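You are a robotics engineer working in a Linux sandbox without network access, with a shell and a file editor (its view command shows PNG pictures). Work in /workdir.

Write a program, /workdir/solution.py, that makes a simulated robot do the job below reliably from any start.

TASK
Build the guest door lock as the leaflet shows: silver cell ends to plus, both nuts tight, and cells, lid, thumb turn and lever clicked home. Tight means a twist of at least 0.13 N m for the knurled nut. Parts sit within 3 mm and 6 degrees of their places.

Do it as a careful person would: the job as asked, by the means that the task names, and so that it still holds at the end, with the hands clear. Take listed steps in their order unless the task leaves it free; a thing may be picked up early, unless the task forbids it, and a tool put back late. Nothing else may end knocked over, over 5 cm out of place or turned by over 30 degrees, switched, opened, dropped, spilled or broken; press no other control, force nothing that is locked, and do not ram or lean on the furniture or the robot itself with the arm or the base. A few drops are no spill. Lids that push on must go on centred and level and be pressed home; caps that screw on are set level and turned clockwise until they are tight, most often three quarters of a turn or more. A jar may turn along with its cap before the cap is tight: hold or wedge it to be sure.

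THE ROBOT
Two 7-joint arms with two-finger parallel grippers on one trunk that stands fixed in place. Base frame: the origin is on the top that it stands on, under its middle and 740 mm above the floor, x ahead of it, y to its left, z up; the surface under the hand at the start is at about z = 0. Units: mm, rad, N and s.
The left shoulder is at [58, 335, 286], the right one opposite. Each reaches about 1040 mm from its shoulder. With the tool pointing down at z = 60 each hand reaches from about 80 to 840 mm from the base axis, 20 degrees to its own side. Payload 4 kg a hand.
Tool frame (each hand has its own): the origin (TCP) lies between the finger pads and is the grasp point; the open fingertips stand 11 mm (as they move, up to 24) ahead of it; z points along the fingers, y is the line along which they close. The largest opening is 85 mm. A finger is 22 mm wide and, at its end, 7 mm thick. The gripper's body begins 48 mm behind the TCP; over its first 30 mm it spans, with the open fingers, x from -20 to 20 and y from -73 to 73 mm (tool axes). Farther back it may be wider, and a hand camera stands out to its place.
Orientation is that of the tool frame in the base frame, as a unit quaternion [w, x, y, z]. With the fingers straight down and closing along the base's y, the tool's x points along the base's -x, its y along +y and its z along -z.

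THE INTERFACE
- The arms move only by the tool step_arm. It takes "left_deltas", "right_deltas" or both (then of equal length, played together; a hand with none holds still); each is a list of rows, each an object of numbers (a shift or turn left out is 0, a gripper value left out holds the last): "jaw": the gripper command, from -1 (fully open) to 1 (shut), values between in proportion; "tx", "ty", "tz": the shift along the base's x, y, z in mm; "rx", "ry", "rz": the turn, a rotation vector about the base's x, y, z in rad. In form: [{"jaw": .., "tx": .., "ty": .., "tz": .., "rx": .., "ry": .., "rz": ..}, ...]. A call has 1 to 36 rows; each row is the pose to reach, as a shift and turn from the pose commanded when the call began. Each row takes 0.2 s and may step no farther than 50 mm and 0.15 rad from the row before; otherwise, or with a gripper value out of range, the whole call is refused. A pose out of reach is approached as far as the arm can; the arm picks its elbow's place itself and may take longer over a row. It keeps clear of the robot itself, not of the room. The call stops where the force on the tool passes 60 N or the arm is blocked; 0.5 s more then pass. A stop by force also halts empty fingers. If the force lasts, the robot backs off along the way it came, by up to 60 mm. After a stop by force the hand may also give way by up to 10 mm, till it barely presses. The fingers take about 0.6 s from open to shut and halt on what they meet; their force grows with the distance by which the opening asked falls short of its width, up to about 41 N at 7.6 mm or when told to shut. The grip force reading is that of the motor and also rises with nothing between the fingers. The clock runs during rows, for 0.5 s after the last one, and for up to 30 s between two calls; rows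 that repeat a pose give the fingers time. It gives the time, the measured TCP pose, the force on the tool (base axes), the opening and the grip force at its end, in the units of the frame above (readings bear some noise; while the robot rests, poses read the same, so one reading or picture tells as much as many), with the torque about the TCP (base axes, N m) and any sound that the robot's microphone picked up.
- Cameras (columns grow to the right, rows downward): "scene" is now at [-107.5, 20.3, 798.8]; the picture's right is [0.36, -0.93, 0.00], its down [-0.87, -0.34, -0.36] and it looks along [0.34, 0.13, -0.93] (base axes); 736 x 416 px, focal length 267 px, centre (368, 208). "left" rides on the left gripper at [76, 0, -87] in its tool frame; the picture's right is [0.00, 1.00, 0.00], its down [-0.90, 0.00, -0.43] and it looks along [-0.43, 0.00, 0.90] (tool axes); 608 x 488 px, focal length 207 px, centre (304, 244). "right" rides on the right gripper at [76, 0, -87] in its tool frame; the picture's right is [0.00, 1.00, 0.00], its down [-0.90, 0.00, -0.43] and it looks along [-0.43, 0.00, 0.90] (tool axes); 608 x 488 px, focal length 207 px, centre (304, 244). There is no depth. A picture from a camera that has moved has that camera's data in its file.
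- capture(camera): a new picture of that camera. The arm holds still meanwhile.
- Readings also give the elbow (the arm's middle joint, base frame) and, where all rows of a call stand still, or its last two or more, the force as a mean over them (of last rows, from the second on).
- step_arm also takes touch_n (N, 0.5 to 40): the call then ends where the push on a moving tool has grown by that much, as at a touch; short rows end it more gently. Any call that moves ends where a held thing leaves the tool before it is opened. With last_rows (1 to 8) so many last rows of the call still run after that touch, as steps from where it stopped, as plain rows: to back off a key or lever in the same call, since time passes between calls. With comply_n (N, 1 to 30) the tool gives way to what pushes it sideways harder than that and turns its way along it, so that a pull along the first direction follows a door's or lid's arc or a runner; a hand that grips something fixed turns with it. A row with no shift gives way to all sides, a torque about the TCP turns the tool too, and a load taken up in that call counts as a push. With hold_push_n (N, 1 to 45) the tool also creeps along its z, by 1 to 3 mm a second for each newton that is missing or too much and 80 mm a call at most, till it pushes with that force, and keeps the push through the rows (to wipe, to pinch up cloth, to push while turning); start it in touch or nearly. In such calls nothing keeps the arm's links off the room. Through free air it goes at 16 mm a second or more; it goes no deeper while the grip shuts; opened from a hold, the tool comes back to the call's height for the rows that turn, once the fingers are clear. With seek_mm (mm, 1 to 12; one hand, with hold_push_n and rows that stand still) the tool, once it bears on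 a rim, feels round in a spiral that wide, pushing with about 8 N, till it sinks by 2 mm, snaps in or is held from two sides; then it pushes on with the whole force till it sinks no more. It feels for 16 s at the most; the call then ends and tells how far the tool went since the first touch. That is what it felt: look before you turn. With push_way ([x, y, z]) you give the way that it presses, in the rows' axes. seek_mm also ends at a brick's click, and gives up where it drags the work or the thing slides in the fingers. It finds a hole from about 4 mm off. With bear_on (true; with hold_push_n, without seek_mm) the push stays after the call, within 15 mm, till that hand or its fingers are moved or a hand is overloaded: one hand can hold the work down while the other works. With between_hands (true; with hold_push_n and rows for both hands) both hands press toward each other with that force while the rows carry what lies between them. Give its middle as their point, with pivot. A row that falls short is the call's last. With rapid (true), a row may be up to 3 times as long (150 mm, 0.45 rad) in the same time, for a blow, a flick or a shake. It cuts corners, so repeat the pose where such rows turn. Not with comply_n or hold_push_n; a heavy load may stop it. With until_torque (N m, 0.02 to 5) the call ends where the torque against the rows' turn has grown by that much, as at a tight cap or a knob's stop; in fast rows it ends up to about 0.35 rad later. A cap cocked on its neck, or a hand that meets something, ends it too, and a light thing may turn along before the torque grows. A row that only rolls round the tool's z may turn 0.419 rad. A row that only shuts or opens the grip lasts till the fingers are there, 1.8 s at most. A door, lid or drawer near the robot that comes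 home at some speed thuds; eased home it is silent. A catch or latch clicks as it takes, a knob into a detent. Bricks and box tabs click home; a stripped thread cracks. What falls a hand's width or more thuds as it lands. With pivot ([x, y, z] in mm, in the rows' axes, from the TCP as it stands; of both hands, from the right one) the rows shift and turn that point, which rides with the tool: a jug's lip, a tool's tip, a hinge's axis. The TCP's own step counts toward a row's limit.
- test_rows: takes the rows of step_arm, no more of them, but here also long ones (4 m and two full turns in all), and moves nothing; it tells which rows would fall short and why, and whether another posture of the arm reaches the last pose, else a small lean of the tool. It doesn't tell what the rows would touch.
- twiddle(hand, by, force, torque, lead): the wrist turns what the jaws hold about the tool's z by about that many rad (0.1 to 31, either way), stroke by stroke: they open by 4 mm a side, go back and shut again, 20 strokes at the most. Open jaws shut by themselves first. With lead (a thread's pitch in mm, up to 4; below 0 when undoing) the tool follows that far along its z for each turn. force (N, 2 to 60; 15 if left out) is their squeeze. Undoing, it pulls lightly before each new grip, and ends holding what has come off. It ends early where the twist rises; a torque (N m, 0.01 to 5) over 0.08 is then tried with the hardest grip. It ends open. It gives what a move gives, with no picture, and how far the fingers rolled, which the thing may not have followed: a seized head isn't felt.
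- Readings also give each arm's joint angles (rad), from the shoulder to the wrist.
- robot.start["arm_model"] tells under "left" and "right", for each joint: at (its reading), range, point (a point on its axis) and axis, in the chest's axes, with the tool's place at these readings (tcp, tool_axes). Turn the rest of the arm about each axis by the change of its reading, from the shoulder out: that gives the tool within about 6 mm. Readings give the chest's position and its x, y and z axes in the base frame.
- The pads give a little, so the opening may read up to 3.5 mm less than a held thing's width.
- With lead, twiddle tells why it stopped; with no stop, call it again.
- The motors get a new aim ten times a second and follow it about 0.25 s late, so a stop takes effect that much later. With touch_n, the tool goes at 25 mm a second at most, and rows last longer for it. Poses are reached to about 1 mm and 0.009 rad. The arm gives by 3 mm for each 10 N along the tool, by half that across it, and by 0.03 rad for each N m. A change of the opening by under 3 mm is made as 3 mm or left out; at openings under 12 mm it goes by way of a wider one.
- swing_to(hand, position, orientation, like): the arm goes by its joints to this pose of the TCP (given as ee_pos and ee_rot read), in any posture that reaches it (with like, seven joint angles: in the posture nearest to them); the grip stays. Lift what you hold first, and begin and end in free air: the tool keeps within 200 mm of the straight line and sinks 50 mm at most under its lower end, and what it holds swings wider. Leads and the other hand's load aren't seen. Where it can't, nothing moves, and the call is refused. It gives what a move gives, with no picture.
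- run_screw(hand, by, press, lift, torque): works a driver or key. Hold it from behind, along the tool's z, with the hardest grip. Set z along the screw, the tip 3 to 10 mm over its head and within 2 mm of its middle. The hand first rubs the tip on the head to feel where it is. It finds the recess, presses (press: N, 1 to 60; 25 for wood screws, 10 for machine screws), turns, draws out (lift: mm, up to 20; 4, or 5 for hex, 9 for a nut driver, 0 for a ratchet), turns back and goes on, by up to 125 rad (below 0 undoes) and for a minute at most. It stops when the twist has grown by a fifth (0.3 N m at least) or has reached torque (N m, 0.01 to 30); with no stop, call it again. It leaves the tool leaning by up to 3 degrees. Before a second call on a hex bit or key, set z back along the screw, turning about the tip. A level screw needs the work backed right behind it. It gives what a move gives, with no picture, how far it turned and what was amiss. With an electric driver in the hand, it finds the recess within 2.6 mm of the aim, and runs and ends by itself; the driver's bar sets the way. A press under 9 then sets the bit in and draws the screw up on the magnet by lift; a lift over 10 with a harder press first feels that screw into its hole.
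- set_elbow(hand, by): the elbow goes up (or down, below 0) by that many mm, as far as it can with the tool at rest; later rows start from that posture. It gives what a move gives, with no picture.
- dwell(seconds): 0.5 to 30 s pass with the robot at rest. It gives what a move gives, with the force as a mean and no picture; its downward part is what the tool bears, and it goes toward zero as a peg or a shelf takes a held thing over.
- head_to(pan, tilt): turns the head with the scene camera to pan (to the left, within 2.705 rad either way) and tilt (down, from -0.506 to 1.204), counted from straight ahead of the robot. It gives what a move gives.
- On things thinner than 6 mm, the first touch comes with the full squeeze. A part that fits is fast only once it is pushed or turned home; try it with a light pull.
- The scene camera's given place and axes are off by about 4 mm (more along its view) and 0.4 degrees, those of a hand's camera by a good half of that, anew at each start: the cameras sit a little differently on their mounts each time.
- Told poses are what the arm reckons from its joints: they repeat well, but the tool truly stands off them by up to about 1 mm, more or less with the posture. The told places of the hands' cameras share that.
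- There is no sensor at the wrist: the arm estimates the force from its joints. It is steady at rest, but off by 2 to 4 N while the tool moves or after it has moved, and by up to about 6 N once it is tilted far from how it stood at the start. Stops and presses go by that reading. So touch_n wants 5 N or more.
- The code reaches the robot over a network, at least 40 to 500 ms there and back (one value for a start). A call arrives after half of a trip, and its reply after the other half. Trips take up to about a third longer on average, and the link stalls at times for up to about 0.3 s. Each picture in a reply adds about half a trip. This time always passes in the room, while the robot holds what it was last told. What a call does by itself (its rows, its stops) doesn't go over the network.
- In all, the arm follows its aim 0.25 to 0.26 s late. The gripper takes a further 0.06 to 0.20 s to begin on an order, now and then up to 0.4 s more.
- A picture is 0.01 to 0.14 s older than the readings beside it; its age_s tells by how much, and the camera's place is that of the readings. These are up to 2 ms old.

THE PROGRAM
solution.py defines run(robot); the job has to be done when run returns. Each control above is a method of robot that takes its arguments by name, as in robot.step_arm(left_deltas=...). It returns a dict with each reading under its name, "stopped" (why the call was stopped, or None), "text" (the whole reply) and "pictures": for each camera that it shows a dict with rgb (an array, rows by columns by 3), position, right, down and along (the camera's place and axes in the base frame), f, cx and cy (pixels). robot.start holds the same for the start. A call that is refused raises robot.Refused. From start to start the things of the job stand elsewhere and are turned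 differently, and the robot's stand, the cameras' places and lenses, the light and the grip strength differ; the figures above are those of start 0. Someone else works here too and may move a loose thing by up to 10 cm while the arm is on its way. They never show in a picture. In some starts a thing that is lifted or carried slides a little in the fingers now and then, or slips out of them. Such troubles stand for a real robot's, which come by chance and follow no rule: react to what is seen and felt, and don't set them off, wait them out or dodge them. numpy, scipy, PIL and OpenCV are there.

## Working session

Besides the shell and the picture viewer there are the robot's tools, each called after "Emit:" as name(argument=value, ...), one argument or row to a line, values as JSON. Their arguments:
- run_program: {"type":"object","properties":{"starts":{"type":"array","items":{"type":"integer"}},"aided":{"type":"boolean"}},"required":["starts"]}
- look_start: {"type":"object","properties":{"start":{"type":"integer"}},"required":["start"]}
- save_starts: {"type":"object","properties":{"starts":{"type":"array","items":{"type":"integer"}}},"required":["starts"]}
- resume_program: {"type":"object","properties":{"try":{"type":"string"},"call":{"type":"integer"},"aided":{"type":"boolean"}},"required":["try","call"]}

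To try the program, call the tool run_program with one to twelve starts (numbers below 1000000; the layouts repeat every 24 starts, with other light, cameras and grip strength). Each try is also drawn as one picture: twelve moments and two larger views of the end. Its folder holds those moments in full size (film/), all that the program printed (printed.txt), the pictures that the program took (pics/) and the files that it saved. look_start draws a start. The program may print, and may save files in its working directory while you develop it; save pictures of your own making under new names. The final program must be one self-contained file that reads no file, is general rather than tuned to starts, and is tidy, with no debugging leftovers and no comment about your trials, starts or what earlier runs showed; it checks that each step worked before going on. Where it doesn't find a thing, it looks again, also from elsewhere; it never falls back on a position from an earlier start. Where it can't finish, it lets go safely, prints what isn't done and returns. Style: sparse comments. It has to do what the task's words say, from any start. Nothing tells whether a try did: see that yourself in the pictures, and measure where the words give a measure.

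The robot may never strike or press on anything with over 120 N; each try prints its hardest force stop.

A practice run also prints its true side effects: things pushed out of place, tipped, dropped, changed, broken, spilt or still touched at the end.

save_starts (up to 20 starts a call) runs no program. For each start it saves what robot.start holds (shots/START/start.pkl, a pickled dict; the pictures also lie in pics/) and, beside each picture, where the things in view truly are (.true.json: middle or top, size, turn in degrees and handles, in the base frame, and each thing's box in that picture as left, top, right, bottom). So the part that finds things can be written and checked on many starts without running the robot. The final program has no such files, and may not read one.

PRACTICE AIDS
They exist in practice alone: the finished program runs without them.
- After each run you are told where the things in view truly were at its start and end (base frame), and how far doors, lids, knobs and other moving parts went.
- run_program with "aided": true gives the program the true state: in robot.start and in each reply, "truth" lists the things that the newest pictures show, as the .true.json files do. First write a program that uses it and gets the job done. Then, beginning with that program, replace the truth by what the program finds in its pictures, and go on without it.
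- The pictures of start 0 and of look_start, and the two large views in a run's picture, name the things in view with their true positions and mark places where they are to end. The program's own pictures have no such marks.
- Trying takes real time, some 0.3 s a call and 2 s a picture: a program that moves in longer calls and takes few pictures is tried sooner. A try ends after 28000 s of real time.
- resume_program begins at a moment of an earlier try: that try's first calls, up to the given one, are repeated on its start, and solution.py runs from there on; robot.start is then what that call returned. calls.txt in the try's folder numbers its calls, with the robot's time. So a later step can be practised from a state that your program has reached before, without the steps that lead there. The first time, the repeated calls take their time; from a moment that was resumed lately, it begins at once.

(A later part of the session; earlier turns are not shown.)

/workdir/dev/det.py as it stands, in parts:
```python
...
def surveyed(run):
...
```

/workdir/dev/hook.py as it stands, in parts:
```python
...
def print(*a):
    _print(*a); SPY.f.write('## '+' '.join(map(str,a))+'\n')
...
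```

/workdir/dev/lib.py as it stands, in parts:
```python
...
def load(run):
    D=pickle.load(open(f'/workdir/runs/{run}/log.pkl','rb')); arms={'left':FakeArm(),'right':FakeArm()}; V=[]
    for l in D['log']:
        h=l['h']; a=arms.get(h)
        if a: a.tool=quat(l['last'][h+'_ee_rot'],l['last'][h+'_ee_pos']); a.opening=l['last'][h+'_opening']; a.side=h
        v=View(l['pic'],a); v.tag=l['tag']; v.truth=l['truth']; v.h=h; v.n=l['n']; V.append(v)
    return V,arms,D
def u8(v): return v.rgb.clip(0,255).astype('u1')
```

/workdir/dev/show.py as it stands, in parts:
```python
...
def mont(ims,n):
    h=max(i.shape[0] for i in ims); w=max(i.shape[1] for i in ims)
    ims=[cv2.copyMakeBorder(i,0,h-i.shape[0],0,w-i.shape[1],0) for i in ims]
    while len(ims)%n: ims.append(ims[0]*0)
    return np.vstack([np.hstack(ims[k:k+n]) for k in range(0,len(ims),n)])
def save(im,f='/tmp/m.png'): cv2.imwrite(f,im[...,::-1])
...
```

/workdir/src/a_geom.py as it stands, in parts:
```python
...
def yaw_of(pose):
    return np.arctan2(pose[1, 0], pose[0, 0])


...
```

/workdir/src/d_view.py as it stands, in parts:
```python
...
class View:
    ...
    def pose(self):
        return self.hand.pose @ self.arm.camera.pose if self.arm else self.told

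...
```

```bash
cd /workdir; cat src/p_job.py dev/aid.py dev/state.py dev/t1.py dev/t2.py dev/hook.py dev/det.py dev/offline.py
```

```text
# ---------------------------------------------------------------- the job

# Where a part goes in the door's frame, how far over that it may first touch, and the push that clicks it home.
Step = namedtuple('Step', 'kind seat entry click')
HOLDER_X = 90.3
STEPS = [
    Step('cassette', shift(SPINDLE_X, 0, PLATE), 4, 0),
    Step('board', shift(-20.4, 0, 68), 6, 0),
    Step('spindle', shift(SPINDLE_X, 0, 44), 34, 0),
    Step('tailpiece', shift(TAILPIECE_X, 0, 44), 20, 0),
    Step('holder', shift(HOLDER_X, 0, PLATE), 4, 0),
    *[Step('cell', shift(HOLDER_X + 2.5 + x, y, PLATE + 2.4), 12, 30) for x in (-27.2, 27.2) for y in (11, -11)],
    Step('cover', shift(-63.1, 0, TOP), 54, 0),
    *[Step('nut', shift(x, 0, COVER_TOP), 9, 0) for x in STUD_XS],
    Step('lid', shift(91.7, 0, TOP), 22, 30),
    Step('thumb turn', shift(TAILPIECE_X, 0, COVER_TOP), 14, 30),
    Step('lever', shift(SPINDLE_X, 0, COVER_TOP), 28, 30),
]
CELL_DROP = 7.8


class Job(Bench):
    def settle(self, part, view):
        """Fits a lying part to a close picture. A pin that stands in its block goes by the block."""
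        standing = part.kind in PIN_XS and abs(part.pose[2, 2]) > 0.9
        base = next((t for t in self.loose if standing and t.kind == 'block'), part)
        first, others, frame = base.pose, self.things(base), shift(*base.middle)
        sweep(base, [view], others, frame, (6, 6, 0, 0, 0, min(0.2, 6 / base.shape.radius)))
        fit([base], [view], others, [play(base, frame, (5, 5, 0.2), (0.002, 0.002, 0.2))])
        if base is not part:
            part.pose = base.pose @ inv(first) @ part.pose
        return edge_support(part, [view], self.things(part))

    def take(self, part, way):
        arm, grip = way.arm, way.grip
        part.pose = way.part
        self.go_over(arm, way.tool)
        top = part.skin[:, 2].max()
        above = raised(way.tool, max(top + 25, 55) - tips(way.tool, way.opening)[2, 3])
        unstopped(arm.move(above, opening=way.opening, rest=2))
        before = part.pose  # dbg
        support = self.settle(part, arm.look())
        print('take', part.kind, arm.side, 'support %.2f' % support, untwist(inv(before) @ part.pose))  # dbg
        if support < 0.35:
            raise Lost(part, f'the {part.kind} is not where it was')
        tool = part.pose @ grip.tool
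        self.descend(arm, tool, top + 6 - tips(tool, way.opening)[2, 3])
        self.grasp(arm, part, grip)

    def descend(self, arm, tool, guard):
        unstopped(arm.move(raised(tool, guard), step=20))
        stopped = arm.move(tool, step=4, touch_n=9)
        print('  at', untwist(inv(tool) @ arm.tool), stopped)  # dbg
        if stopped and arm.tool[2, 3] - tool[2, 3] > 2:
            raise Trouble('the fingers met something')

    def grasp(self, arm, part, grip):
        arm.set_jaws(0)
        print('  width', arm.opening, grip.width)  # dbg
        if not grip.width - 4.5 < arm.opening < grip.width + 2.5:
            raise Lost(part, f'missed the {part.kind}')
        centred = inv(inv(part.pose) @ arm.tool)
        off = untwist(centred @ grip.tool) * [1, 0, 1, 0, 1, 0]
        arm.load, arm.hold, arm.width = part, twist(off) @ inv(grip.tool), grip.width

    def sight(self, arm):
        """A picture over the door. The hand's pose in it is put right by the door."""
        view = arm.look()
        state = fit([self.door], [view], self.things(self.door), [play(view.hand, view.hand.pose, 1.0, 0.002)])
        print('  hand off', state[0] * [1, 1, 1, 1e3, 1e3, 1e3])  # dbg
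        return view

    def check_hold(self, arm, view):
        part, others = arm.load, self.things(arm.load)
        frame = tips(view.hand.pose, arm.opening) @ shift(z=-5)
        part.pose = view.hand.pose @ arm.hold
        spin = 0.2 if part.kind in ('nut', 'lever') else 0.01
        state = fit([part], [view], others, [play(part, frame, (1, 0.4, 1), (0.01, 0.03, spin))])
        support = edge_support(part, [view], others)
        print('  in hand', state[0] * [1, 1, 1, 57, 57, 57], 'support %.2f' % support)  # dbg
        arm.hold = inv(view.hand.pose) @ part.pose

    def hand_over(self, part, first, air, second):
        giver, taker = first.arm, second.arm
        self.carry(giver, air @ inv(giver.hold))
        self.check_hold(giver, giver.look())
        back = part.pose @ second.grip.tool @ shift(z=-70)
        taker.swing(back, taker.posture(back)[0])
        opening = second.grip.width + 20
        taker.move(part.pose @ second.grip.tool @ shift(z=-40), opening=opening, rest=2)
        view = taker.look()
        hand = Thing('hand', giver.tool, gripper(round(giver.opening, 1)))
        state = fit([part], [view], [hand], [play(part, shift(*part.middle), 2.0, 0.01)], (6, 4, 3, 2, 1.5, 1.5))
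        print('  seen by taker', state[0], edge_support(part, [view], [hand]))  # dbg
        stopped = taker.move(part.pose @ second.grip.tool, step=5, touch_n=9)
        self.grasp(taker, part, second.grip)
        giver.load = None
        giver.set_jaws(first.grip.width + 20)
        giver.move(giver.tool @ shift(z=-90), step=25)

    def plan(self, step, part):
        """The best of three ways with a part: straight to its seat, from hand to hand, or to a better spot."""
        grips, cell = GRIPS[part.kind], part.kind == 'cell'
        source = Station(self, part, part.pose, (14, 7))
        target = Station(self, part, raised(self.door.pose @ step.seat, CELL_DROP * cell), (4 if cell else 5,),
                         0.1 if part.kind == 'nut' else 0.9)
        plans = [(cost, 'direct', ways) for cost, ways in best_ways(self.arms, grips, source, target)]
        if not plans or plans[0][0] > 7:
            cost, ways = plan_detour(self, grips, source, target)
            plans.append((cost + 2, 'detour', ways))
        if part.shape.radius > 24 and min(plan[0] for plan in plans) > 12:
            cost, ways = plan_handover(self.arms, grips, source, target)
            plans.append((cost + 3, 'handover', ways))
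        return min(plans, key=lambda plan: plan[0])

    def fit_part(self, step):
        while True:
            part = self.choose(step.kind)
            cost, how, ways = self.plan(step, part)
            if cost == np.inf:
                raise Trouble(f'no way to take the {part.kind}')
            first, last = ways[0], ways[-1]
            print('plan', step.kind, how, first.arm.side, '%.1f' % cost, 'lean %.2f %.2f' % (lean(first.tool), lean(last.tool)), first.opening, first.tool[:3, 3], last.tool[:3, 3])  # dbg
            self.take(part, first)
            if how == 'detour':
                self.lay_down(part, last)
                continue
            if how == 'handover':
                self.hand_over(part, *ways)
            return self.insert(step, part, last, raised(last.part, -CELL_DROP * (part.kind == 'cell')))

    def lay_down(self, part, way):
        arm = way.arm
        tool = way.part @ inv(arm.hold)
        self.carry(arm, raised(tool, 14))
        arm.move(raised(tool, -2), step=3, touch_n=6)
        arm.load, part.pose = None, way.part
        arm.set_jaws(way.opening)
        arm.move(raised(arm.tool, 30), step=10)

    def insert(self, step, part, way, seat):
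        arm = way.arm
        self.carry(arm, raised(seat, step.entry + 14) @ inv(arm.hold))
        told = arm.tool
        view = self.sight(arm)
        self.check_hold(arm, view)
        tool = told @ inv(view.hand.pose) @ seat @ inv(arm.hold)
        arm.move(raised(tool, step.entry + 3), step=5)
        print('  over', arm.tool[:3, 3] - tool[:3, 3])  # dbg
        stopped = arm.move(raised(tool, CELL_DROP if step.kind == 'cell' else -4), step=3, touch_n=6)
        print('  touch', arm.tool[:3, 3] - tool[:3, 3], arm.read('contact_force'))  # dbg
        if arm.tool[2, 3] - tool[2, 3] > max(3, step.entry - 6) and not step.click and step.kind != 'nut':
            arm.push(12, 1, seek_mm=4)
            print('  seek', arm.tool[:3, 3] - tool[:3, 3], arm.read('contact_force'))  # dbg
        self.finish(step, part, way, seat, tool)

    def finish(self, step, part, way, seat, tool):
        arm = way.arm
        if step.kind != 'cell':
            arm.push(10, 1.2)
            print('  push', arm.tool[:3, 3] - tool[:3, 3], arm.read('contact_force'))  # dbg
        if step.kind == 'nut':
            arm.load = None
            for _ in range(5):
                stopped = arm.call('twiddle', hand=arm.side, by=30, force=20, torque=0.2, lead=0.8)
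                print('  twiddle', arm.tool[:3, 3] - tool[:3, 3], stopped, self.reading['text'].split('\n')[-3:])  # dbg
                if stopped:
                    break
        elif step.click and step.kind != 'cell':
            arm.push(step.click, 2)
            print('  click', arm.tool[:3, 3] - tool[:3, 3], arm.read('contact_force'))  # dbg
        arm.load = None
        arm.set_jaws(way.opening)
        if step.kind == 'cell':
            arm.move(raised(arm.tool, 18))
            self.sight(arm)
            down = raised(tool, seat[2, 3] + 14 - tips(tool, 0)[2, 3])
            arm.move(raised(down, 12), opening=0, rest=2)
            arm.move(raised(down, -2), step=3, touch_n=6)
            print('  on cell', arm.tool[:3, 3] - down[:3, 3], arm.read('contact_force'))  # dbg
            arm.push(step.click, 2)
            print('  click', arm.tool[:3, 3] - down[:3, 3], arm.read('contact_force'))  # dbg
        arm.move(raised(arm.tool, 18), step=8)
        arm.move(raised(arm.tool, 22), opening=max(60, way.opening), rest=2)
        part.pose = seat
        self.loose.remove(part)
        self.fitted.append(part)
        view = self.sight(arm)
        others = self.things(part)
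        fit([part], [view], others, [play(part, seat, (1.5, 1.5, 3), 0.03)], (6, 4, 3, 2, 1.5, 1.5))
        print('  seated', untwist(inv(seat) @ part.pose) * [1, 1, 1, 57, 57, 57], 'support %.2f' % edge_support(part, [view], others))  # dbg
        print('  ', [t for t in SPY.truth if NAMES.get(t['name']) == step.kind and norm(part.middle - t['centre']) < 25])  # dbg
        part.pose = seat

import pickle as _p, os as _os
NAMES={'spring cassette':'cassette','lock circuit board':'board','square spindle':'spindle','brass tailpiece':'tailpiece','cell holder':'holder','lock cover':'cover','lock cell':'cell','knurled nut':'nut','battery lid':'lid','thumb turn':'thumb turn','door lever':'lever','lever rest':'lever rest','cell rest':'cell rest','spindle block':'block'}
LEAF=Shape([box(210,(-96+k*20,96),(0,(k+1)*40),'white',trust=0) for k in range(7)])
def from_truth(t,views=()):
    k=NAMES.get(t['name']); c=t['centre']; yaw=radians(t['yaw'])
    if t['name']=='leaflet': return Thing('leaflet',flat(c[0],c[1],0,yaw),LEAF)
    if k is None: return None
    if k=='cell': return Thing(k,flat(c[0],c[1],c[2]-7,yaw))
    if k=='cell rest': yaw+=pi/2
    if k!='lever': return Thing(k,flat(c[0],c[1],t['foot_top_z'][0],yaw))
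    best=[]
    for s in(1,-1):
        for y in(1,-1):
            th=Thing(k,flat(*c,yaw+y*pi/2)@turn(y=s*pi/2)@shift(0,-51,-23))
            vs=sorted(views,key=lambda v:norm(v.pose[:3,3]-th.middle))[:4]
            fit([th],vs,[],[play(th,shift(*th.middle),2,.05)]); best.append((edge_support(th,vs,[]),th))
    return max(best,key=lambda b:b[0])[1]
def _find_door(s):
    s.robot.head_to(pan=0,tilt=1.1); v=View(s.robot.capture(camera='scene')['pictures']['scene'])
    X,Y=np.meshgrid(np.arange(150,450,3.),np.arange(-650,350,3.),indexing='ij')
    im=sample(v.rgb,v.project(np.stack([X,Y,X*0+60],-1))[0]); w=np.median(im.reshape(-1,3),0); l=np.log((im+8)/(w+8))
    m=((l[...,0]-l[...,1]>.2)&(l[...,1]-l[...,2]<.4)).astype('f4')
    k=cv2.blur(m,(123,43)); i=np.unravel_index(k.argmax(),k.shape); s.door=Thing('door',flat(X[i]-5,Y[i],0,-pi/2))
    sweep(s.door,[v],[],s.door.pose,(25,25,0,0,0,0)); print('scene door',s.door.pose[:2,3])
    for t in SPY.truth:
        if t['name']=='leaflet': s.loose.append(from_truth(t))
def _detect(s,views):
    seen=[]
    for l in SPY.log[::-1]:
        for t in l['truth'] or []:
            if not any(u['name']==t['name'] and (t['name'] not in('lock cell','knurled nut') or norm(np.subtract(u['centre'],t['centre']))<10) for u in seen): seen.append(t)
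    s.loose=[th for th in (from_truth(t,views) for t in seen) if th]
    print('found',len(s.loose),sorted(t.kind[:4] for t in s.loose))
def _choose(s,kind): return [t for t in s.loose if t.kind==kind][0]
Bench.find_door,Bench.detect,Bench.choose=_find_door,_detect,_choose

import pickle as _p
class _Pk(_p.Pickler):
    def persistent_id(s,o):
        if o is SPY: return 'robot'
        if isinstance(o,View): return 'view'
        if isinstance(o,type) and o.__name__ in('Bench','Job','Arm','Thing','Shape','Solid','Table'): return 'c:'+o.__name__
        for k,v in SHAPES.items():
            if o is v: return 's:'+k
class _Un(_p.Unpickler):
    def persistent_load(s,k): return SPY if k=='robot' else None if k=='view' else globals()[k[2:]] if k[0]=='c' else SHAPES[k[2:]]
def dump_state(b,name):
    b.reading={k:v for k,v in b.reading.items() if k!='pictures'}
    for a in b.arms: a.heard=''
    with open(f'state_{name}.pkl','wb') as f: _Pk(f).dump(b)
    SPY.f.write(f'== state {name} at call {SPY.n}\n')
def load_state(run,name):
    b=_Un(open(f'/workdir/runs/{run}/state_{name}.pkl','rb')).load()
    if 'left_ee_pos' in SPY.start: b.reading=SPY.start
    return b
def old_views(b,run,idx):
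    L=_p.load(open(f'/workdir/runs/{run}/log.pkl','rb'))['log']; keep=b.reading; V=[]
    for i in idx:
        b.reading=L[i]['last']; V.append(View(L[i]['pic'],[a for a in b.arms if a.side==L[i]['h']][0]))
    b.reading=keep; return V
def retruth(b,part):
    for a in b.arms:
        if not a.parked:
            a.load=None; a.move(aloft(a.tool),opening=85,rest=6); v=a.look()
    c=[t for t in SPY.truth if NAMES.get(t['name'])==part.kind]; print(c)
    c=[t for t in c if all(norm(f.middle-t['centre'])>8 for f in b.things(part) if f.kind==part.kind)]
    t=min(c,key=lambda t:norm(part.middle-t['centre'])); part.pose=from_truth(t,[v]).pose
    return t['tilt']<5 or part.kind in('lever','cell')
def steps(b,lo,hi):
    global TAG
    for i in range(lo,hi):
        step=STEPS[i]; dump_state(b,i); TAG=f'{i}{step.kind}'
        for k in range(3):
            try: b.fit_part(step); break
            except Trouble as e:
                print('TROUBLE',e)
                if k==2 or not isinstance(e,Lost) or not retruth(b,e.part): dump_state(b,'x'); return
    dump_state(b,hi)

def run(robot):
    b=load_state('012_start9','x'); a=b.arms[1]
    b.clutter[:]=300; b.clutter[20:150,int((b.door.pose[1,3]-580+1100)/5):int((b.door.pose[1,3]+650+1100)/5)]=0
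    b.fitted[-2].pose=raised(b.fitted[-2].pose,-4); b.fitted[-1].pose=raised(b.fitted[-1].pose,-4)
    a.move(raised(a.tool,-39.6),step=8,opening=26)
    for _ in range(4):
        st=a.call('twiddle', hand=a.side, by=30, force=20, torque=0.2, lead=0.8); print(st,a.tool[:3,3])
        if st: break
    a.move(raised(a.tool,40),step=8); a.look(); print([t for t in SPY.truth if 'nut' in t['name']])
    steps(b,11,15)

def run(robot):
    b=Job(robot); a=b.arms[0]
    t=shift(345,-230,5)@turn(x=-.26)@turn(z=-pi/2)@DOWN
    b.go_over(a,raised(t,85)); a.move(raised(t,100),opening=0,rest=3)
    def show(n): print(n,a.tool[:3,3],a.read('contact_force'),b.reading['stopped'],[l for l in b.reading['text'].split('\n') if not l.startswith(('left_','right_','chest','head','time'))],[k for k in b.reading if not k.startswith(('left_','right_'))] if n=='push' else '')
    for mode in range(4):
        a.move(raised(t,100),rest=1); a.move(raised(t,100),rest=1)
        a.move(raised(t,80),step=3,touch_n=6); show('touch')
        a.push(30,2); show('push')
        if mode==1: a.rows([a.tool]*3); show('still')
        if mode==2: a.set_jaws(20); show('jaws')
        if mode==3: a.call('dwell',seconds=.6); show('dwell')
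        a.move(raised(a.tool,20),step=20,rest=2,opening=0); show('up 20')


import pickle as _pk, time as _tm, traceback as _tb
class _Spy:
    def __init__(s, robot):
        s._r=robot; s.start=robot.start; s.Refused=robot.Refused; s.log=[]; s.last=robot.start; s.n=0; s.truth=robot.start.get('truth'); s.f=open('trace.txt','w'); s.t0=_tm.time()
    def __getattr__(s,name):
        def f(**k):
            try: r=getattr(s._r,name)(**k)
            except s.Refused as e:
                s.f.write(f'   REFUSED {name} {e}\n'); raise
            s.n+=1
            if r.get('truth') is not None: s.truth=r['truth']
            if name=='capture':
                c=k['camera']; s.log.append(dict(n=s.n,h=c,pic=r['pictures'][c],last={a:b for a,b in s.last.items() if a not in('pictures','text','arm_model')},truth=r.get('truth'),tag=globals().get('TAG')))
                s.f.write(f'{s.n} capture {c} #{len(s.log)-1}\n')
            elif name=='test_rows': s.f.write(f"{s.n} test {r['text'][:150]}\n")
            else:
                s.last=r; h=k.get('hand') or ('left' if 'left_deltas' in k else 'right')
                known=('time','left_','right_','chest','head pan','left joints','right joints')
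                extra=' | '.join(l for l in r['text'].split('\n') if not l.startswith(known))
                o={a:b for a,b in k.items() if not a.endswith('deltas') and a not in('hand','like','orientation','position')}
                s.f.write(f"{s.n} t{r['time']} {name[:5]} {h[0]} {o or ''} p{r[h+'_ee_pos']} F{r[h+'_contact_force']} w{r[h+'_opening']} g{r[h+'_finger_force']} ey{r[h+'_elbow'][1]} {extra[:260]}\n")
            s.f.flush()
            return r
        return f
_print=print
def print(*a):
    _print(*a); SPY.f.write('## '+' '.join(map(str,a))+'\n')
_run=run
def run(robot):
    global SPY
    SPY=_Spy(robot); np.set_printoptions(precision=2,suppress=True,linewidth=170)
    try: globals().get('trial',_run)(SPY)
    finally:
        _pk.dump(dict(log=SPY.log,start=robot.start,extra=globals().get('EXTRA')),open('log.pkl','wb'))
        _print('real %.0f s, cpu %.0f s'%(_tm.time()-SPY.t0,_tm.process_time()))
from lib import *
import io,contextlib,os
DOORS={0:(295,50),1:(295,-50),2:(295,-350),3:(295,-50),4:(245,0),5:(245,-200),6:(295,-250),7:(245,-100),8:(245,-300),9:(295,-150),10:(295,-350),11:(295,-250)}
exec(open('/workdir/dev/aid.py').read().split('def _find_door')[0])
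def views_of(b,L):
    V=[]
    for l in L:
        a=[a for a in b.arms if a.side==l['h']]; b.reading=l['last']
        v=View(l['pic'],a[0] if a else None); v.truth=l['truth']; v.tag=l['tag']; V.append(v)
    return V
def surveyed(run):
    D=pickle.load(open(f'/workdir/runs/{run}/log.pkl','rb')); b=Job(SimpleNamespace(start=D['start'])); s=int(run.split('start')[1])%24
    L=[l for l in D['log'] if not l['tag']]; V=views_of(b,L); b.scene=V[0]; V=V[1:]
    c=f'/workdir/runs/{run}/cal.pkl'
    if os.path.exists(c):
        d,cams,hands=pickle.load(open(c,'rb')); b.door=Thing('door',d)
        for a,p in zip(b.arms,cams): a.camera.pose=p
        for v,p in zip(V,hands): v.hand.pose=p
    else:
        b.door=Thing('door',deg(*DOORS[s],-90)); b.calibrate(V)
        pickle.dump((b.door.pose,[a.camera.pose for a in b.arms],[v.hand.pose for v in V]),open(c,'wb'))
    seen=[]
    for l in L[::-1]:
        for t in l['truth'] or []:
            if not any(u['name']==t['name'] and (t['name'] not in('lock cell','knurled nut') or norm(np.subtract(u['centre'],t['centre']))<10) for u in seen): seen.append(t)
    b.truth=seen
    return b,V
from lib import *
exec(open('/workdir/dev/aid.py').read())
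DOORS={0:(295,50),1:(295,-50),2:(295,-350),3:(295,-50),4:(245,0),5:(245,-200),6:(295,-250),7:(245,-100),8:(245,-300),9:(295,-150),10:(295,-350),11:(295,-250)}
def bench(s):
    st=pickle.load(open(f'/workdir/shots/{s}/start.pkl','rb')); b=Bench(SimpleNamespace(start=st)); b.door=Thing('door',deg(*DOORS[s],-90))
    seen=[]
    for f in glob.glob(f'/workdir/shots/{s}/pics/*.true.json'):
        tr=json.load(open(f)); tr=tr if isinstance(tr,list) else tr['things']
        for t in tr:
            if not any(u['name']==t['name'] and u['centre']==t['centre'] for u in seen): seen.append(t)
    vs=[View(st['pictures']['scene'])]
    b.loose=[th for th in (from_truth(t,vs) for t in seen) if th]
    return b
```

```bash
cd /workdir; cat dev/lib.py dev/p dev/show.py dev/base.py; cat /tmp/s2.py; ls runs; ls shots
```

```text
import glob, sys, pickle, json
sys.path.insert(0,'/workdir/dev')
for _f in sorted(glob.glob('/workdir/src/*.py')):
    exec(compile(open(_f).read(),_f,'exec'))
from show import mont, save
np.set_printoptions(precision=2,suppress=True,linewidth=170)
def quat(q,p):
    T=np.eye(4); T[:3,:3]=Rotation.from_quat([*q[1:],q[0]]).as_matrix(); T[:3,3]=p; return T
class FakeArm:
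    def __init__(s): s.camera=SimpleNamespace(pose=MOUNT.copy()); s.opening=85.1
    mount=property(lambda s:s.camera.pose,lambda s,v:setattr(s.camera,'pose',v))
def overlay(view,things,others=None,X=None,r=None,out=500,gamma=1):
    if X is None: X=things[0].middle; r=r or things[0].shape.radius*1.15
    uv,z=view.project(X); k=out/(2*r*view.f/z)
    M=np.array([[k,0,out/2-k*uv[0]],[0,k,out/2-k*uv[1]]])
    im=cv2.warpAffine((255*(view.rgb/255)**gamma).astype('u1'),M,(out,out),flags=cv2.INTER_CUBIC)
    for t in things:
        o=Outline(t,view,others if others is not None else things)
        if not len(o.points): continue
        p=view.project(apply(t.pose,o.points))[0]@M[:,:2].T+M[:,2]
        for q,w in zip(p,o.weight): cv2.circle(im,(int(q[0]*8),int(q[1]*8)),7,(255,0,255) if w>.3 else (0,255,255),-1,cv2.LINE_AA,3)
    return im
def metrology(thing,views,others=[],free=True,cam=False,fingers=0,sig=1.0,lock=(),reaches=(5,4,3,2,2,1.5,1.5,1.5,1.5),vs=(.3,.001),pose_sig=(50,50,1e-3,1e-5,1e-5,1)):
    """fit pose, solids' spans, camera mount and small per-view offsets"""
    sh=thing.shape; n=len(sh.solids); lo0,hi0=sh.lo.copy(),sh.hi.copy(); arm=views[0].arm
    base=[v.hand.pose.copy() for v in views]; pose0=thing.pose.copy()
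    N=12+6*n+6*len(views)
    for it,reach in enumerate(reaches):
        sh=thing.shape; H=np.zeros((N,N)); g=np.zeros(N); rs=[]
        for vi,v in enumerate(views):
            o=Outline(thing,v,others)
            if len(o.points)<3: continue
            X,off,cl,gain=o.measure(reach); w=o.weight*cl*robust(off,reach)/.3**2
            J=np.zeros((len(X),N)); J[:,:6]=jacobian(thing.pose,X,gain); J[:,6:12]=-jacobian(v.pose,X,gain)
            J[:,12+6*n+6*vi:18+6*n+6*vi]=-jacobian(v.hand.pose,X,gain)
            u=(o.points-sh.lo[o.solid])/(sh.hi-sh.lo)[o.solid]; gl=gain@thing.pose[:3,:3]
            for k in range(3):
                J[np.arange(len(X)),12+6*o.solid+k]=gl[:,k]*(1-u[:,k]); J[np.arange(len(X)),15+6*o.solid+k]=gl[:,k]*u[:,k]
            H+=J.T@(J*w[:,None]); g+=J.T@(w*off); rs.append(np.sqrt((w*off**2).sum()/w.sum()))
        s=sig if free and it>=2 else 1e-4
        S=np.r_[pose_sig,np.array([3,3,3,.006,.006,.006])*(1 if cam else 1e-5),np.full(6*n,s),np.tile(np.repeat(vs,3),len(views))]
        for i,k in lock: S[12+6*i+k]=1e-4
        x=np.r_[untwist(inv(pose0)@thing.pose),untwist(inv(MOUNT)@arm.mount)*cam,np.c_[sh.lo-lo0,sh.hi-hi0].ravel(),np.ravel([untwist(inv(b)@v.hand.pose) for b,v in zip(base,views)])]
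        H+=np.diag(1/S**2); g-=x/S**2
        def tie(d):
            r=np.zeros(N)
            for k,c in d.items(): r[k]=c
            H[:]+=np.outer(r,r)*1e6
        for i,so in enumerate(sh.solids):
            b=12+6*i
            for k in range(3):
                if so.hi[k]-so.lo[k]<.1: tie({b+k:1,b+3+k:-1})
            if so.axis is not None:
                u,v=(so.axis+1)%3,(so.axis+2)%3; tie({b+u:1,b+3+u:-1,b+v:-1,b+3+v:1})
        zs=[(12+6*i+2+3*e,(lo0,hi0)[e][i,2]) for i in range(n) for e in (0,1)]
        for (a,za),(b,zb) in itertools.combinations(zs,2):
            if abs(za-zb)<1e-6: tie({a:1,b:-1})
        if fingers:
            for v in views:
                o=Outline(v.hand,v,[]); X,off,cl,gain=o.measure(reach); w=o.weight*cl*robust(off,reach)/.3**2*fingers
                J=-jacobian(v.pose,X,gain); H[6:12,6:12]+=J.T@(J*w[:,None]); g[6:12]+=J.T@(w*off)
        d=np.linalg.solve(H,g)
        thing.pose=thing.pose@twist(d[:6]); arm.mount=arm.mount@twist(d[6:12])
        thing.shape=Shape([so._replace(lo=so.lo+d[12+6*i:15+6*i],hi=so.hi+d[15+6*i:18+6*i]) for i,so in enumerate(sh.solids)],sh.spacing)
        for vi,v in enumerate(views): v.hand.pose=v.hand.pose@twist(d[12+6*n+6*vi:18+6*n+6*vi])
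    print(thing.kind,'pose',thing.pose[:3,3],np.degrees(rotvec(thing.pose)),'rms',np.array(rs))
    if cam: print('mount',untwist(inv(MOUNT)@arm.mount)*[1,1,1,1e3,1e3,1e3])
    if free:
        for so in thing.shape.solids:
            if so.trust: print('  %-6s'%so.stuff,'c',(so.lo+so.hi)[:2]/2,'half',(so.hi-so.lo)[:2]/2,'z',np.r_[so.lo[2],so.hi[2]])
    return np.array([untwist(inv(b)@v.hand.pose)*[1,1,1,1e3,1e3,1e3] for b,v in zip(base,views)])
def load5():
    L=pickle.load(open('/workdir/runs/005_start0/log.pkl','rb')); arms={'left':FakeArm(),'right':FakeArm()}; V=[]
    for l in L:
        a=arms[l['h']]; a.tool=quat(l['rot'],l['pos']); V.append(View(l['pic'],a))
    return V,arms
from show import grid
def orth(v,T,z,w,h,k,gamma=1):
    X,Y=np.meshgrid((np.arange(int(w*k))+.5)/k-w/2,h/2-(np.arange(int(h*k))+.5)/k)
    uv=v.project(apply(T,np.stack([X,Y,X*0+z],-1)))[0].astype('f4')
    return grid((255*(cv2.remap(v.rgb,uv[...,0],uv[...,1],cv2.INTER_CUBIC).clip(0,255)/255)**gamma).astype('u1'),w,h,k,5 if w<90 else 10)
def deg(x,y,a,z=0): return flat(x,y,z,radians(a))
def stack(rows):
    rows=[np.hstack([cv2.copyMakeBorder(i,0,max(j.shape[0] for j in r)-i.shape[0],0,4,0) for i in r]) for r in rows]
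    w=max(r.shape[1] for r in rows); return np.vstack([cv2.copyMakeBorder(r,0,4,0,w-r.shape[1],0) for r in rows])
def load(run):
    D=pickle.load(open(f'/workdir/runs/{run}/log.pkl','rb')); arms={'left':FakeArm(),'right':FakeArm()}; V=[]
    for l in D['log']:
        h=l['h']; a=arms.get(h)
        if a: a.tool=quat(l['last'][h+'_ee_rot'],l['last'][h+'_ee_pos']); a.opening=l['last'][h+'_opening']; a.side=h
        v=View(l['pic'],a); v.tag=l['tag']; v.truth=l['truth']; v.h=h; v.n=l['n']; V.append(v)
    return V,arms,D
def u8(v): return v.rgb.clip(0,255).astype('u1')
#!/bin/bash
# run a snippet from stdin with lib loaded
cd /workdir/dev; { echo "from lib import *"; cat; } > /workdir/dev/_snip$$.py; python3 _snip$$.py; rm _snip$$.py
import numpy as np, cv2, pickle, sys
def mont(ims,n):
    h=max(i.shape[0] for i in ims); w=max(i.shape[1] for i in ims)
    ims=[cv2.copyMakeBorder(i,0,h-i.shape[0],0,w-i.shape[1],0) for i in ims]
    while len(ims)%n: ims.append(ims[0]*0)
    return np.vstack([np.hstack(ims[k:k+n]) for k in range(0,len(ims),n)])
def save(im,f='/tmp/m.png'): cv2.imwrite(f,im[...,::-1])
def proj(pic,X):
    d=np.asarray(X,float)-np.array(pic['position']); z=d@np.array(pic['along'])
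    return np.stack([pic['cx']+pic['f']*(d@np.array(pic['right']))/z, pic['cy']+pic['f']*(d@np.array(pic['down']))/z],-1)
def crop(pic,X,r,out=400):
    u,v=proj(pic,X); z=(np.asarray(X)-np.array(pic['position']))@np.array(pic['along']); k=out/(2*r*pic['f']/z)
    M=np.array([[k,0,out/2-k*u],[0,k,out/2-k*v]])
    return cv2.warpAffine(pic['rgb'],M,(out,out),flags=cv2.INTER_CUBIC)
def ortho(pic,c,yaw,z,w,h,k):
    xs=(np.arange(int(w*k))+.5)/k-w/2; ys=h/2-(np.arange(int(h*k))+.5)/k
    X,Y=np.meshgrid(xs,ys); ca,sa=np.cos(yaw),np.sin(yaw)
    P=np.stack([c[0]+ca*X-sa*Y,c[1]+sa*X+ca*Y,X*0+z],-1)
    uv=(proj(pic,P)-.5).astype('f4')
    return cv2.remap(pic['rgb'],uv[...,0],uv[...,1],cv2.INTER_CUBIC)
def grid(im,w,h,k,st=10):
    im=np.ascontiguousarray(im)
    for x in np.arange(-int(w/2/st)*st,w/2,st):
        u=int(round((x+w/2)*k)); cv2.line(im,(u,0),(u,8),(255,0,255)); cv2.line(im,(u,im.shape[0]-8),(u,im.shape[0]),(255,0,255))
        if x%(2*st)==0: cv2.putText(im,'%d'%x,(u-10,20),0,.4,(255,0,255))
    for y in np.arange(-int(h/2/st)*st,h/2,st):
        v=int(round((h/2-y)*k)); cv2.line(im,(0,v),(8,v),(255,0,255)); cv2.putText(im,'%d'%y,(10,v+4),0,.4,(255,0,255))
    return im
def plane(pic,o,ex,ey,w,h,k):
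    xs=(np.arange(int(w*k))+.5)/k-w/2; ys=h/2-(np.arange(int(h*k))+.5)/k
    X,Y=np.meshgrid(xs,ys)
    P=np.asarray(o)+X[...,None]*ex+Y[...,None]*ey
    uv=(proj(pic,P)-.5).astype('f4')
    return cv2.remap(pic['rgb'],uv[...,0],uv[...,1],cv2.INTER_CUBIC)
import numpy as np, cv2, os, pickle, time
from scipy.spatial.transform import Rotation as Rot
def Rq(q): return Rot.from_quat([q[1],q[2],q[3],q[0]]).as_matrix()
def qR(R):
    q=Rot.from_matrix(R).as_quat(); return [float(q[3]),float(q[0]),float(q[1]),float(q[2])]
def rv(v): return Rot.from_rotvec(v).as_matrix()
def Rz(a): return rv([0,0,a])
def Ry(a): return rv([0,a,0])
def Rx(a): return rv([a,0,0])
DOWN=np.diag([-1.,1,-1])
D=np.radians
class Bot:
    def __init__(s,robot):
        s.r=robot; s.last=robot.start
        s.p={h:np.array(robot.start[h+'_ee_pos']) for h in('left','right')}
        s.R={h:Rq(robot.start[h+'_ee_rot']) for h in('left','right')}
    def sync(s,h):
        s.p[h]=np.array(s.last[h+'_ee_pos']); s.R[h]=Rq(s.last[h+'_ee_rot'])
    def go(s,h,p=None,R=None,jaw=None,step=45,astep=0.14,**kw):
        p=s.p[h] if p is None else np.array(p,float); R=s.R[h] if R is None else R
        d=p-s.p[h]; w=Rot.from_matrix(R@s.R[h].T).as_rotvec()
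        n=max(1,int(np.ceil(max(np.linalg.norm(d)/step,np.linalg.norm(w)/astep))))
        rows=[]
        for i in range(1,n+1):
            f=i/n; r=dict(zip(('tx','ty','tz','rx','ry','rz'),map(float,np.r_[d*f,w*f])))
            if jaw is not None: r['jaw']=jaw
            rows.append(r)
        s.last=s.r.step_arm(**{h+'_deltas':rows},**kw)
        s.p[h]=p; s.R[h]=R
        err=np.linalg.norm(np.array(s.last[h+'_ee_pos'])-p)
        if s.last['stopped'] or err>3:
            print('STOP',h,s.last['stopped'],err); s.sync(h)
        return s.last
import sys; sys.path.insert(0,'/workdir/dev')
from offline import *
import time
for s in map(int,sys.argv[1:]):
    b=bench(s); b.__class__=Job; out=[]; t0=time.time()
    b.clutter[:]=300; b.clutter[20:150,int((b.door.pose[1,3]-580+1100)/5):int((b.door.pose[1,3]+650+1100)/5)]=0
    for step in STEPS:
        c=[t for t in b.loose if t.kind==step.kind]
        if not c: out.append(step.kind[:4]+':?'); continue
        part=c[0]; seat=b.door.pose@step.seat; o=step.kind[:4]
        for k in range(4):
            cost,how,w=b.plan(step,part)
            o+=':%s%s%.0f/%d'%(how[:2].upper() if how!='direct' else '',w[0].arm.side[0],cost,np.degrees(lean(w[0].tool))+.5) if w else ':NONE'
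            if how!='detour' or not w: break
            part.pose=w[-1].part
        out.append(o); part.pose=seat; b.loose.remove(part); b.fitted.append(part)
    print(s,*out,'%.0fs'%(time.time()-t0),flush=True)
002_start1
003_start0
004_start0
005_start0
006_start0
007_start10
007_start4
008_start8
009_start0
010_start0
011_start9
012_start9
013_start9
014_start9
015_start9
0
1
10
11
2
3
4
5
6
7
8
9
```

View /workdir/start0/pics/000_scene.png

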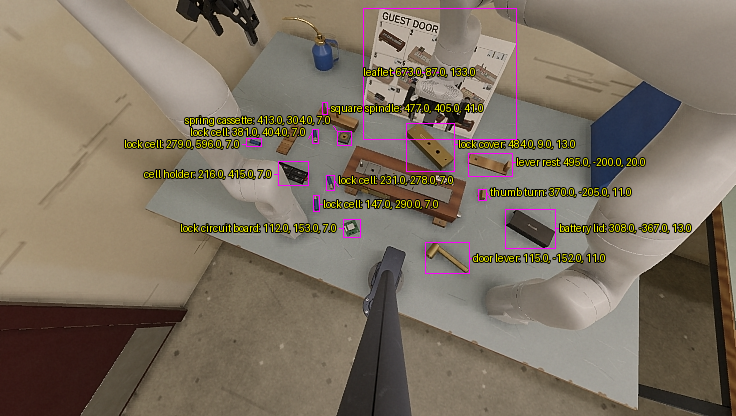

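```bash
cd /workdir; ls runs/011_start9 runs/009_start0 runs/007_start4 runs/015_start9; cat runs/015_start9/printed.txt | head -40; python3 -c "
import json
t=json.load(open('shots/3/pics/000_scene.true.json'))
t=t if isinstance(t,list) else t['things']
for x in t: print(x)
"
```

```text
runs/007_start4:
calls.txt
film
film.png
log.pkl
pics
printed.txt
solution.py
trace.txt

runs/009_start0:
calls.txt
film
film.png
log.pkl
pics
printed.txt
solution.py
state_0.pkl
trace.txt

runs/011_start9:
calls.txt
film
film.png
log.pkl
pics
printed.txt
solution.py
state_0.pkl
state_1.pkl
state_2.pkl
state_3.pkl
state_4.pkl
state_5.pkl
state_x.pkl
trace.txt

runs/015_start9:
calls.txt
film
film.png
log.pkl
pics
printed.txt
solution.py
trace.txt
touch [ 345.5 -229.7   87.2] [ 0.5 -0.9  2.4] None ["left joints allow a turn about the tool's z of: [6.283, -1.047]"] 
push [ 345.5 -229.7   87.1] [-4.6 10.6 29.3] None ["left joints allow a turn about the tool's z of: [6.283, -1.047]"] ['stopped', 'text', 'time', "left joints allow a turn about the tool's z of", 'chest position', 'chest axes', 'head pan, tilt', 'truth', 'pictures']
up 20 [ 345.3 -229.5   87.2] [ 1.4 -0.8  2.1] None ["left joints allow a turn about the tool's z of: [6.283, -1.047]"] 
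touch [ 345.3 -229.6   87.3] [-0.1  1.7  2.3] None ["left joints allow a turn about the tool's z of: [6.283, -1.047]"] 
push [ 345.3 -229.6   87.2] [-5.8 12.5 30.3] None ["left joints allow a turn about the tool's z of: [6.283, -1.047]"] ['stopped', 'text', 'time', "left joints allow a turn about the tool's z of", 'chest position', 'chest axes', 'head pan, tilt', 'truth', 'pictures']
still [ 345.3 -229.6   87.2] [-5.8 12.3 30.4] None ["left joints allow a turn about the tool's z of: [6.283, -1.047]"] 
up 20 [ 345.2 -229.6   87.3] [1.8 0.  1.2] None ["left joints allow a turn about the tool's z of: [6.283, -1.047]"] 
touch [ 345.1 -229.4   87.4] [0.  0.8 3.8] None ["left joints allow a turn about the tool's z of: [6.283, -1.047]"] 
push [ 345.  -229.4   87.3] [-6.1 12.  30.3] None ["left joints allow a turn about the tool's z of: [6.283, -1.047]"] ['stopped', 'text', 'time', "left joints allow a turn about the tool's z of", 'chest position', 'chest axes', 'head pan, tilt', 'truth', 'pictures']
jaws [ 345.  -229.2   87.7] [0.3 0.1 0.6] None ["left joints allow a turn about the tool's z of: [6.283, -1.047]"] 
up 20 [ 345.  -229.2   87.4] [0.1 0.1 0.3] None ["left joints allow a turn about the tool's z of: [6.283, -1.047]"] 
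touch [ 345.6 -230.    87.3] [0.2 0.9 3.9] None ["left joints allow a turn about the tool's z of: [6.283, -1.047]"] 
push [ 345.6 -230.    87.2] [-5.6 11.8 29.8] None ["left joints allow a turn about the tool's z of: [6.283, -1.047]"] ['stopped', 'text', 'time', "left joints allow a turn about the tool's z of", 'chest position', 'chest axes', 'head pan, tilt', 'truth', 'pictures']
dwell [ 345.6 -230.    87.2] [-5.6 11.9 29.9] None [] 
up 20 [ 345.7 -229.8   87.7] [0.6 0.1 0.7] None ["left joints allow a turn about the tool's z of: [6.283, -1.047]"] 
real 31 s, cpu 1 s
{'name': 'spring cassette', 'centre': [240.0, 318.0, 7.0], 'size': [40.0, 40.0, 14.0], 'yaw': -74.0, 'tilt': 0, 'foot_top_z': [0.0, 14.0], 'box': [191, 287, 213, 310]}
{'name': 'lock circuit board', 'centre': [483.0, 406.0, 7.0], 'size': [44.0, 42.0, 13.0], 'yaw': 127.0, 'tilt': 0, 'foot_top_z': [0.0, 13.0], 'box': [162, 214, 183, 232]}
{'name': 'square spindle', 'centre': [492.0, 289.0, 41.0], 'size': [8.0, 8.0, 70.0], 'yaw': -83.0, 'tilt': 0, 'foot_top_z': [6.0, 76.0], 'box': [203, 196, 214, 209]}
{'name': 'brass tailpiece', 'centre': [499.0, 239.0, 34.0], 'size': [6.0, 6.0, 56.0], 'yaw': -83.0, 'tilt': 0, 'foot_top_z': [6.0, 62.0]}
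{'name': 'cell holder', 'centre': [180.0, 50.0, 7.0], 'size': [118.0, 44.0, 14.0], 'yaw': -55.0, 'tilt': 0, 'foot_top_z': [0.0, 14.0], 'box': [290, 273, 336, 319]}
{'name': 'lock cover', 'centre': [492.0, -5.0, 13.0], 'size': [183.0, 56.0, 26.0], 'yaw': 85.0, 'tilt': 0, 'foot_top_z': [0.0, 26.0], 'box': [283, 177, 347, 205]}
{'name': 'lock cell', 'centre': [359.0, 177.0, 7.0], 'size': [50.0, 14.0, 14.0], 'yaw': 162.0, 'tilt': 0, 'foot_top_z': [0.0, 14.0], 'box': [252, 234, 261, 253]}
{'name': 'lock cell', 'centre': [227.0, 448.0, 7.0], 'size': [50.0, 14.0, 14.0], 'yaw': -34.0, 'tilt': 0, 'foot_top_z': [0.0, 14.0], 'box': [135, 305, 155, 327]}
{'name': 'lock cell', 'centre': [293.0, 210.0, 7.0], 'size': [50.0, 14.0, 14.0], 'yaw': -121.0, 'tilt': 0, 'foot_top_z': [0.0, 14.0], 'box': [235, 263, 255, 274]}
{'name': 'lock cell', 'centre': [423.0, 204.0, 7.0], 'size': [50.0, 14.0, 14.0], 'yaw': -79.0, 'tilt': 0, 'foot_top_z': [0.0, 14.0], 'box': [236, 220, 255, 231]}
{'name': 'knurled nut', 'centre': [430.0, -553.0, 7.0], 'size': [18.0, 18.0, 14.0], 'yaw': 45.0, 'tilt': 0, 'foot_top_z': [0.0, 14.0], 'box': [489, 171, 496, 178]}
{'name': 'knurled nut', 'centre': [168.0, -491.0, 7.0], 'size': [18.0, 18.0, 14.0], 'yaw': 66.0, 'tilt': 0, 'foot_top_z': [0.0, 14.0]}
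{'name': 'battery lid', 'centre': [118.0, -173.0, 13.0], 'size': [126.0, 56.0, 26.0], 'yaw': 116.0, 'tilt': 0, 'foot_top_z': [0.0, 26.0], 'box': [379, 273, 433, 326]}
{'name': 'thumb turn', 'centre': [384.0, -497.0, 11.0], 'size': [34.0, 24.0, 22.0], 'yaw': -145.0, 'tilt': 0, 'foot_top_z': [0.0, 22.0], 'box': [476, 183, 490, 194]}
{'name': 'door lever', 'centre': [412.0, -292.0, 18.0], 'size': [26.0, 128.0, 46.0], 'yaw': 107.0, 'tilt': 88, 'foot_top_z': [-1.0, 36.0], 'box': [393, 182, 435, 203]}
{'name': 'cell rest', 'centre': [340.0, 385.0, 5.0], 'size': [40.0, 132.0, 9.0], 'yaw': -90.0, 'tilt': 0, 'foot_top_z': [0.0, 9.0], 'box': [165, 243, 186, 294]}
```

```bash
cd /workdir/dev; sed -i "s/L=\[l for l in D\['log'\] if not l\['tag'\]\]/L=D['log'][:15]/" det.py; ./p <<'EOF'
from det import *
b,V=surveyed('011_start9')
print(len(V), b.door.pose[:3,3])
ims=[cv2.resize(u8(v),None,fx=.62,fy=.62,interpolation=cv2.INTER_AREA) for v in V]+[cv2.resize(u8(b.scene),None,fx=.51,fy=.51,interpolation=cv2.INTER_AREA)]
save(mont(ims,4))
for v in V: print(v.arm.side, v.pose[:3,3], np.degrees(yaw_of(v.hand.pose)))
EOF
```

```text
door [ 294.77 -150.41    0.71] -90.02101565838667 0.80598533407025 [-0.66 -0.24  2.36  3.    1.83 -0.97] [-0.63 -0.63  6.93  8.01 -2.39  0.08]
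14 [ 294.77 -150.41    0.71]
right [ 294.43 -104.55  230.86] -89.83170436520017
right [ 147.24 -552.64  290.31] 179.9635502151824
right [ 473.95 -152.36  289.84] -0.13321813566076568
right [ 327.15 -230.55  230.  ] -0.20871137477029503
right [ 472.98 -550.85  290.37] 0.009680268579058881
right [ 292.76 -158.82  230.77] 89.93232940000887
right [260.49 -33.34 230.36] 179.89399520604698
right [ 146.75 -152.77  290.48] 179.9893845333267
left [ 293.03 -156.86  234.61] 89.85149065963627
left [ 328.34 -230.41  234.41] 0.11961314027016857
left [475.09 246.77 293.98] -0.10778658793482591
left [ 293.94 -105.53  234.66] -90.13131203307542
left [258.04 -32.73 233.85] -179.69407177416684
left [151.6  228.02 294.64] -145.46282956510203
```

View /tmp/m.png

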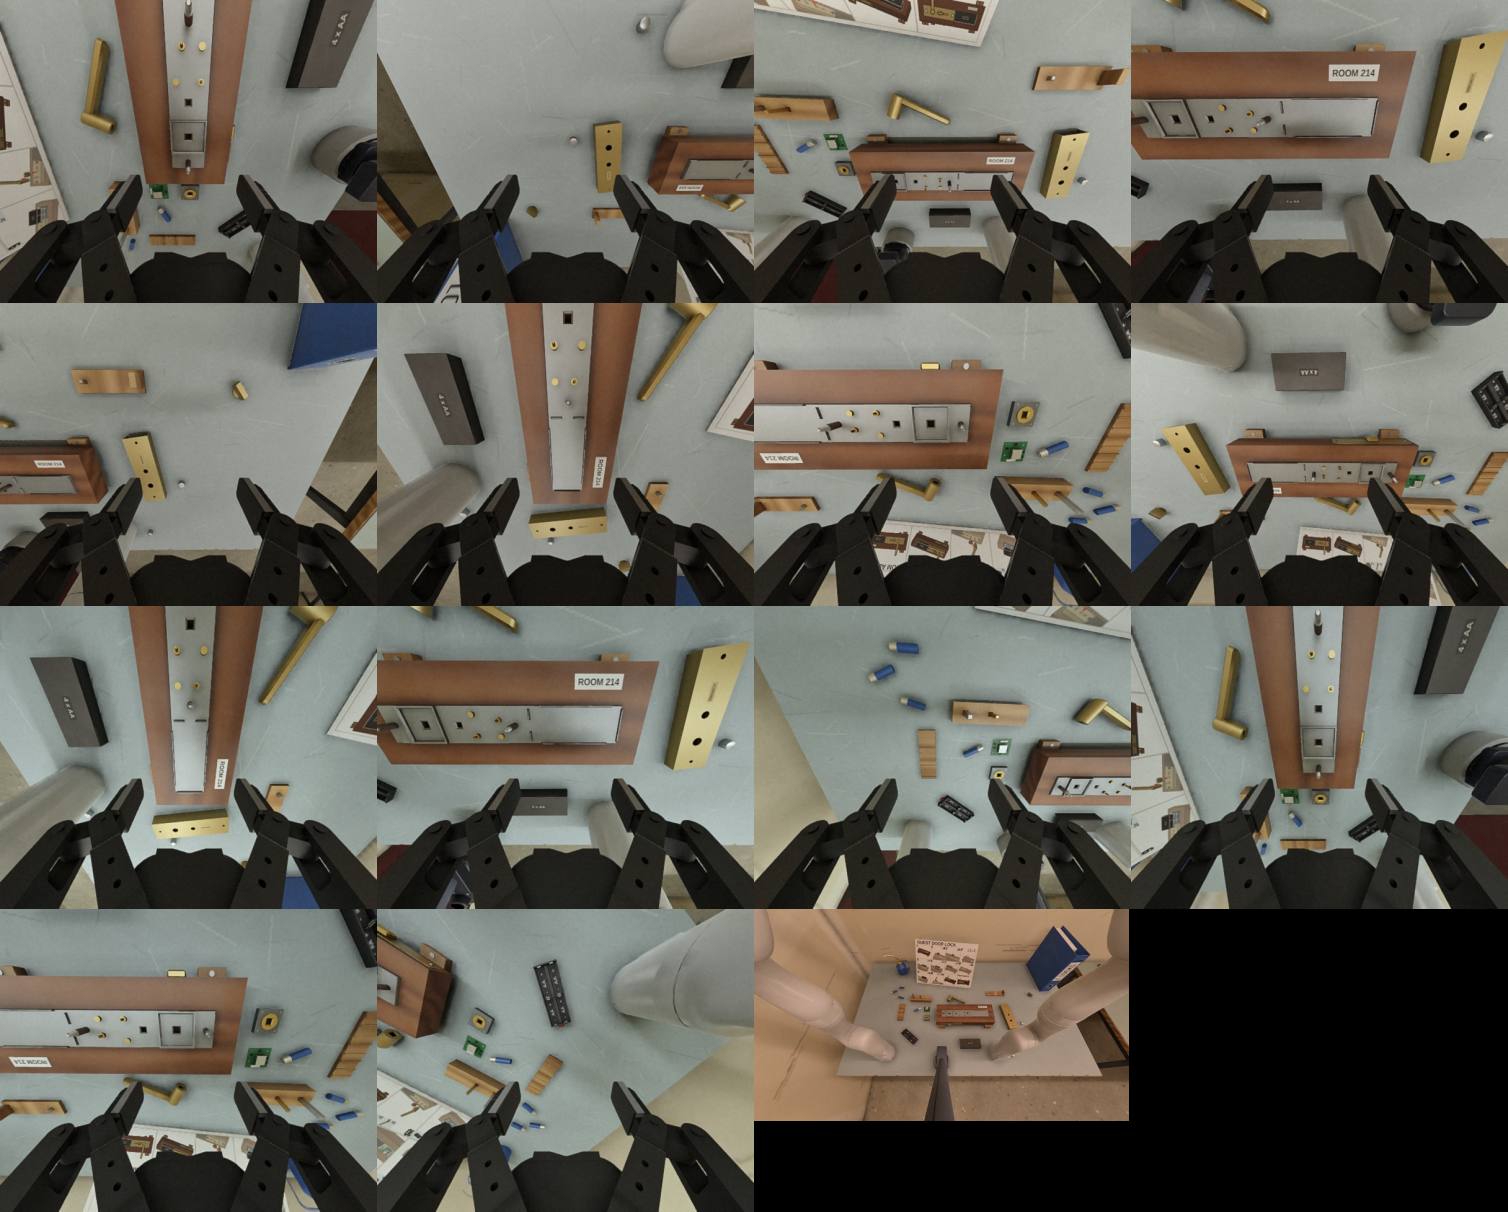

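```bash
cd /workdir/dev; ./p <<'EOF'
ims=[]
for s in range(12):
    st=pickle.load(open(f'/workdir/shots/{s}/start.pkl','rb'))
    ims.append(cv2.resize(st['pictures']['scene']['rgb'][...,:3],None,fx=.7,fy=.7,interpolation=cv2.INTER_AREA))
save(mont(ims,3))
EOF
```

```text
(no output)
```

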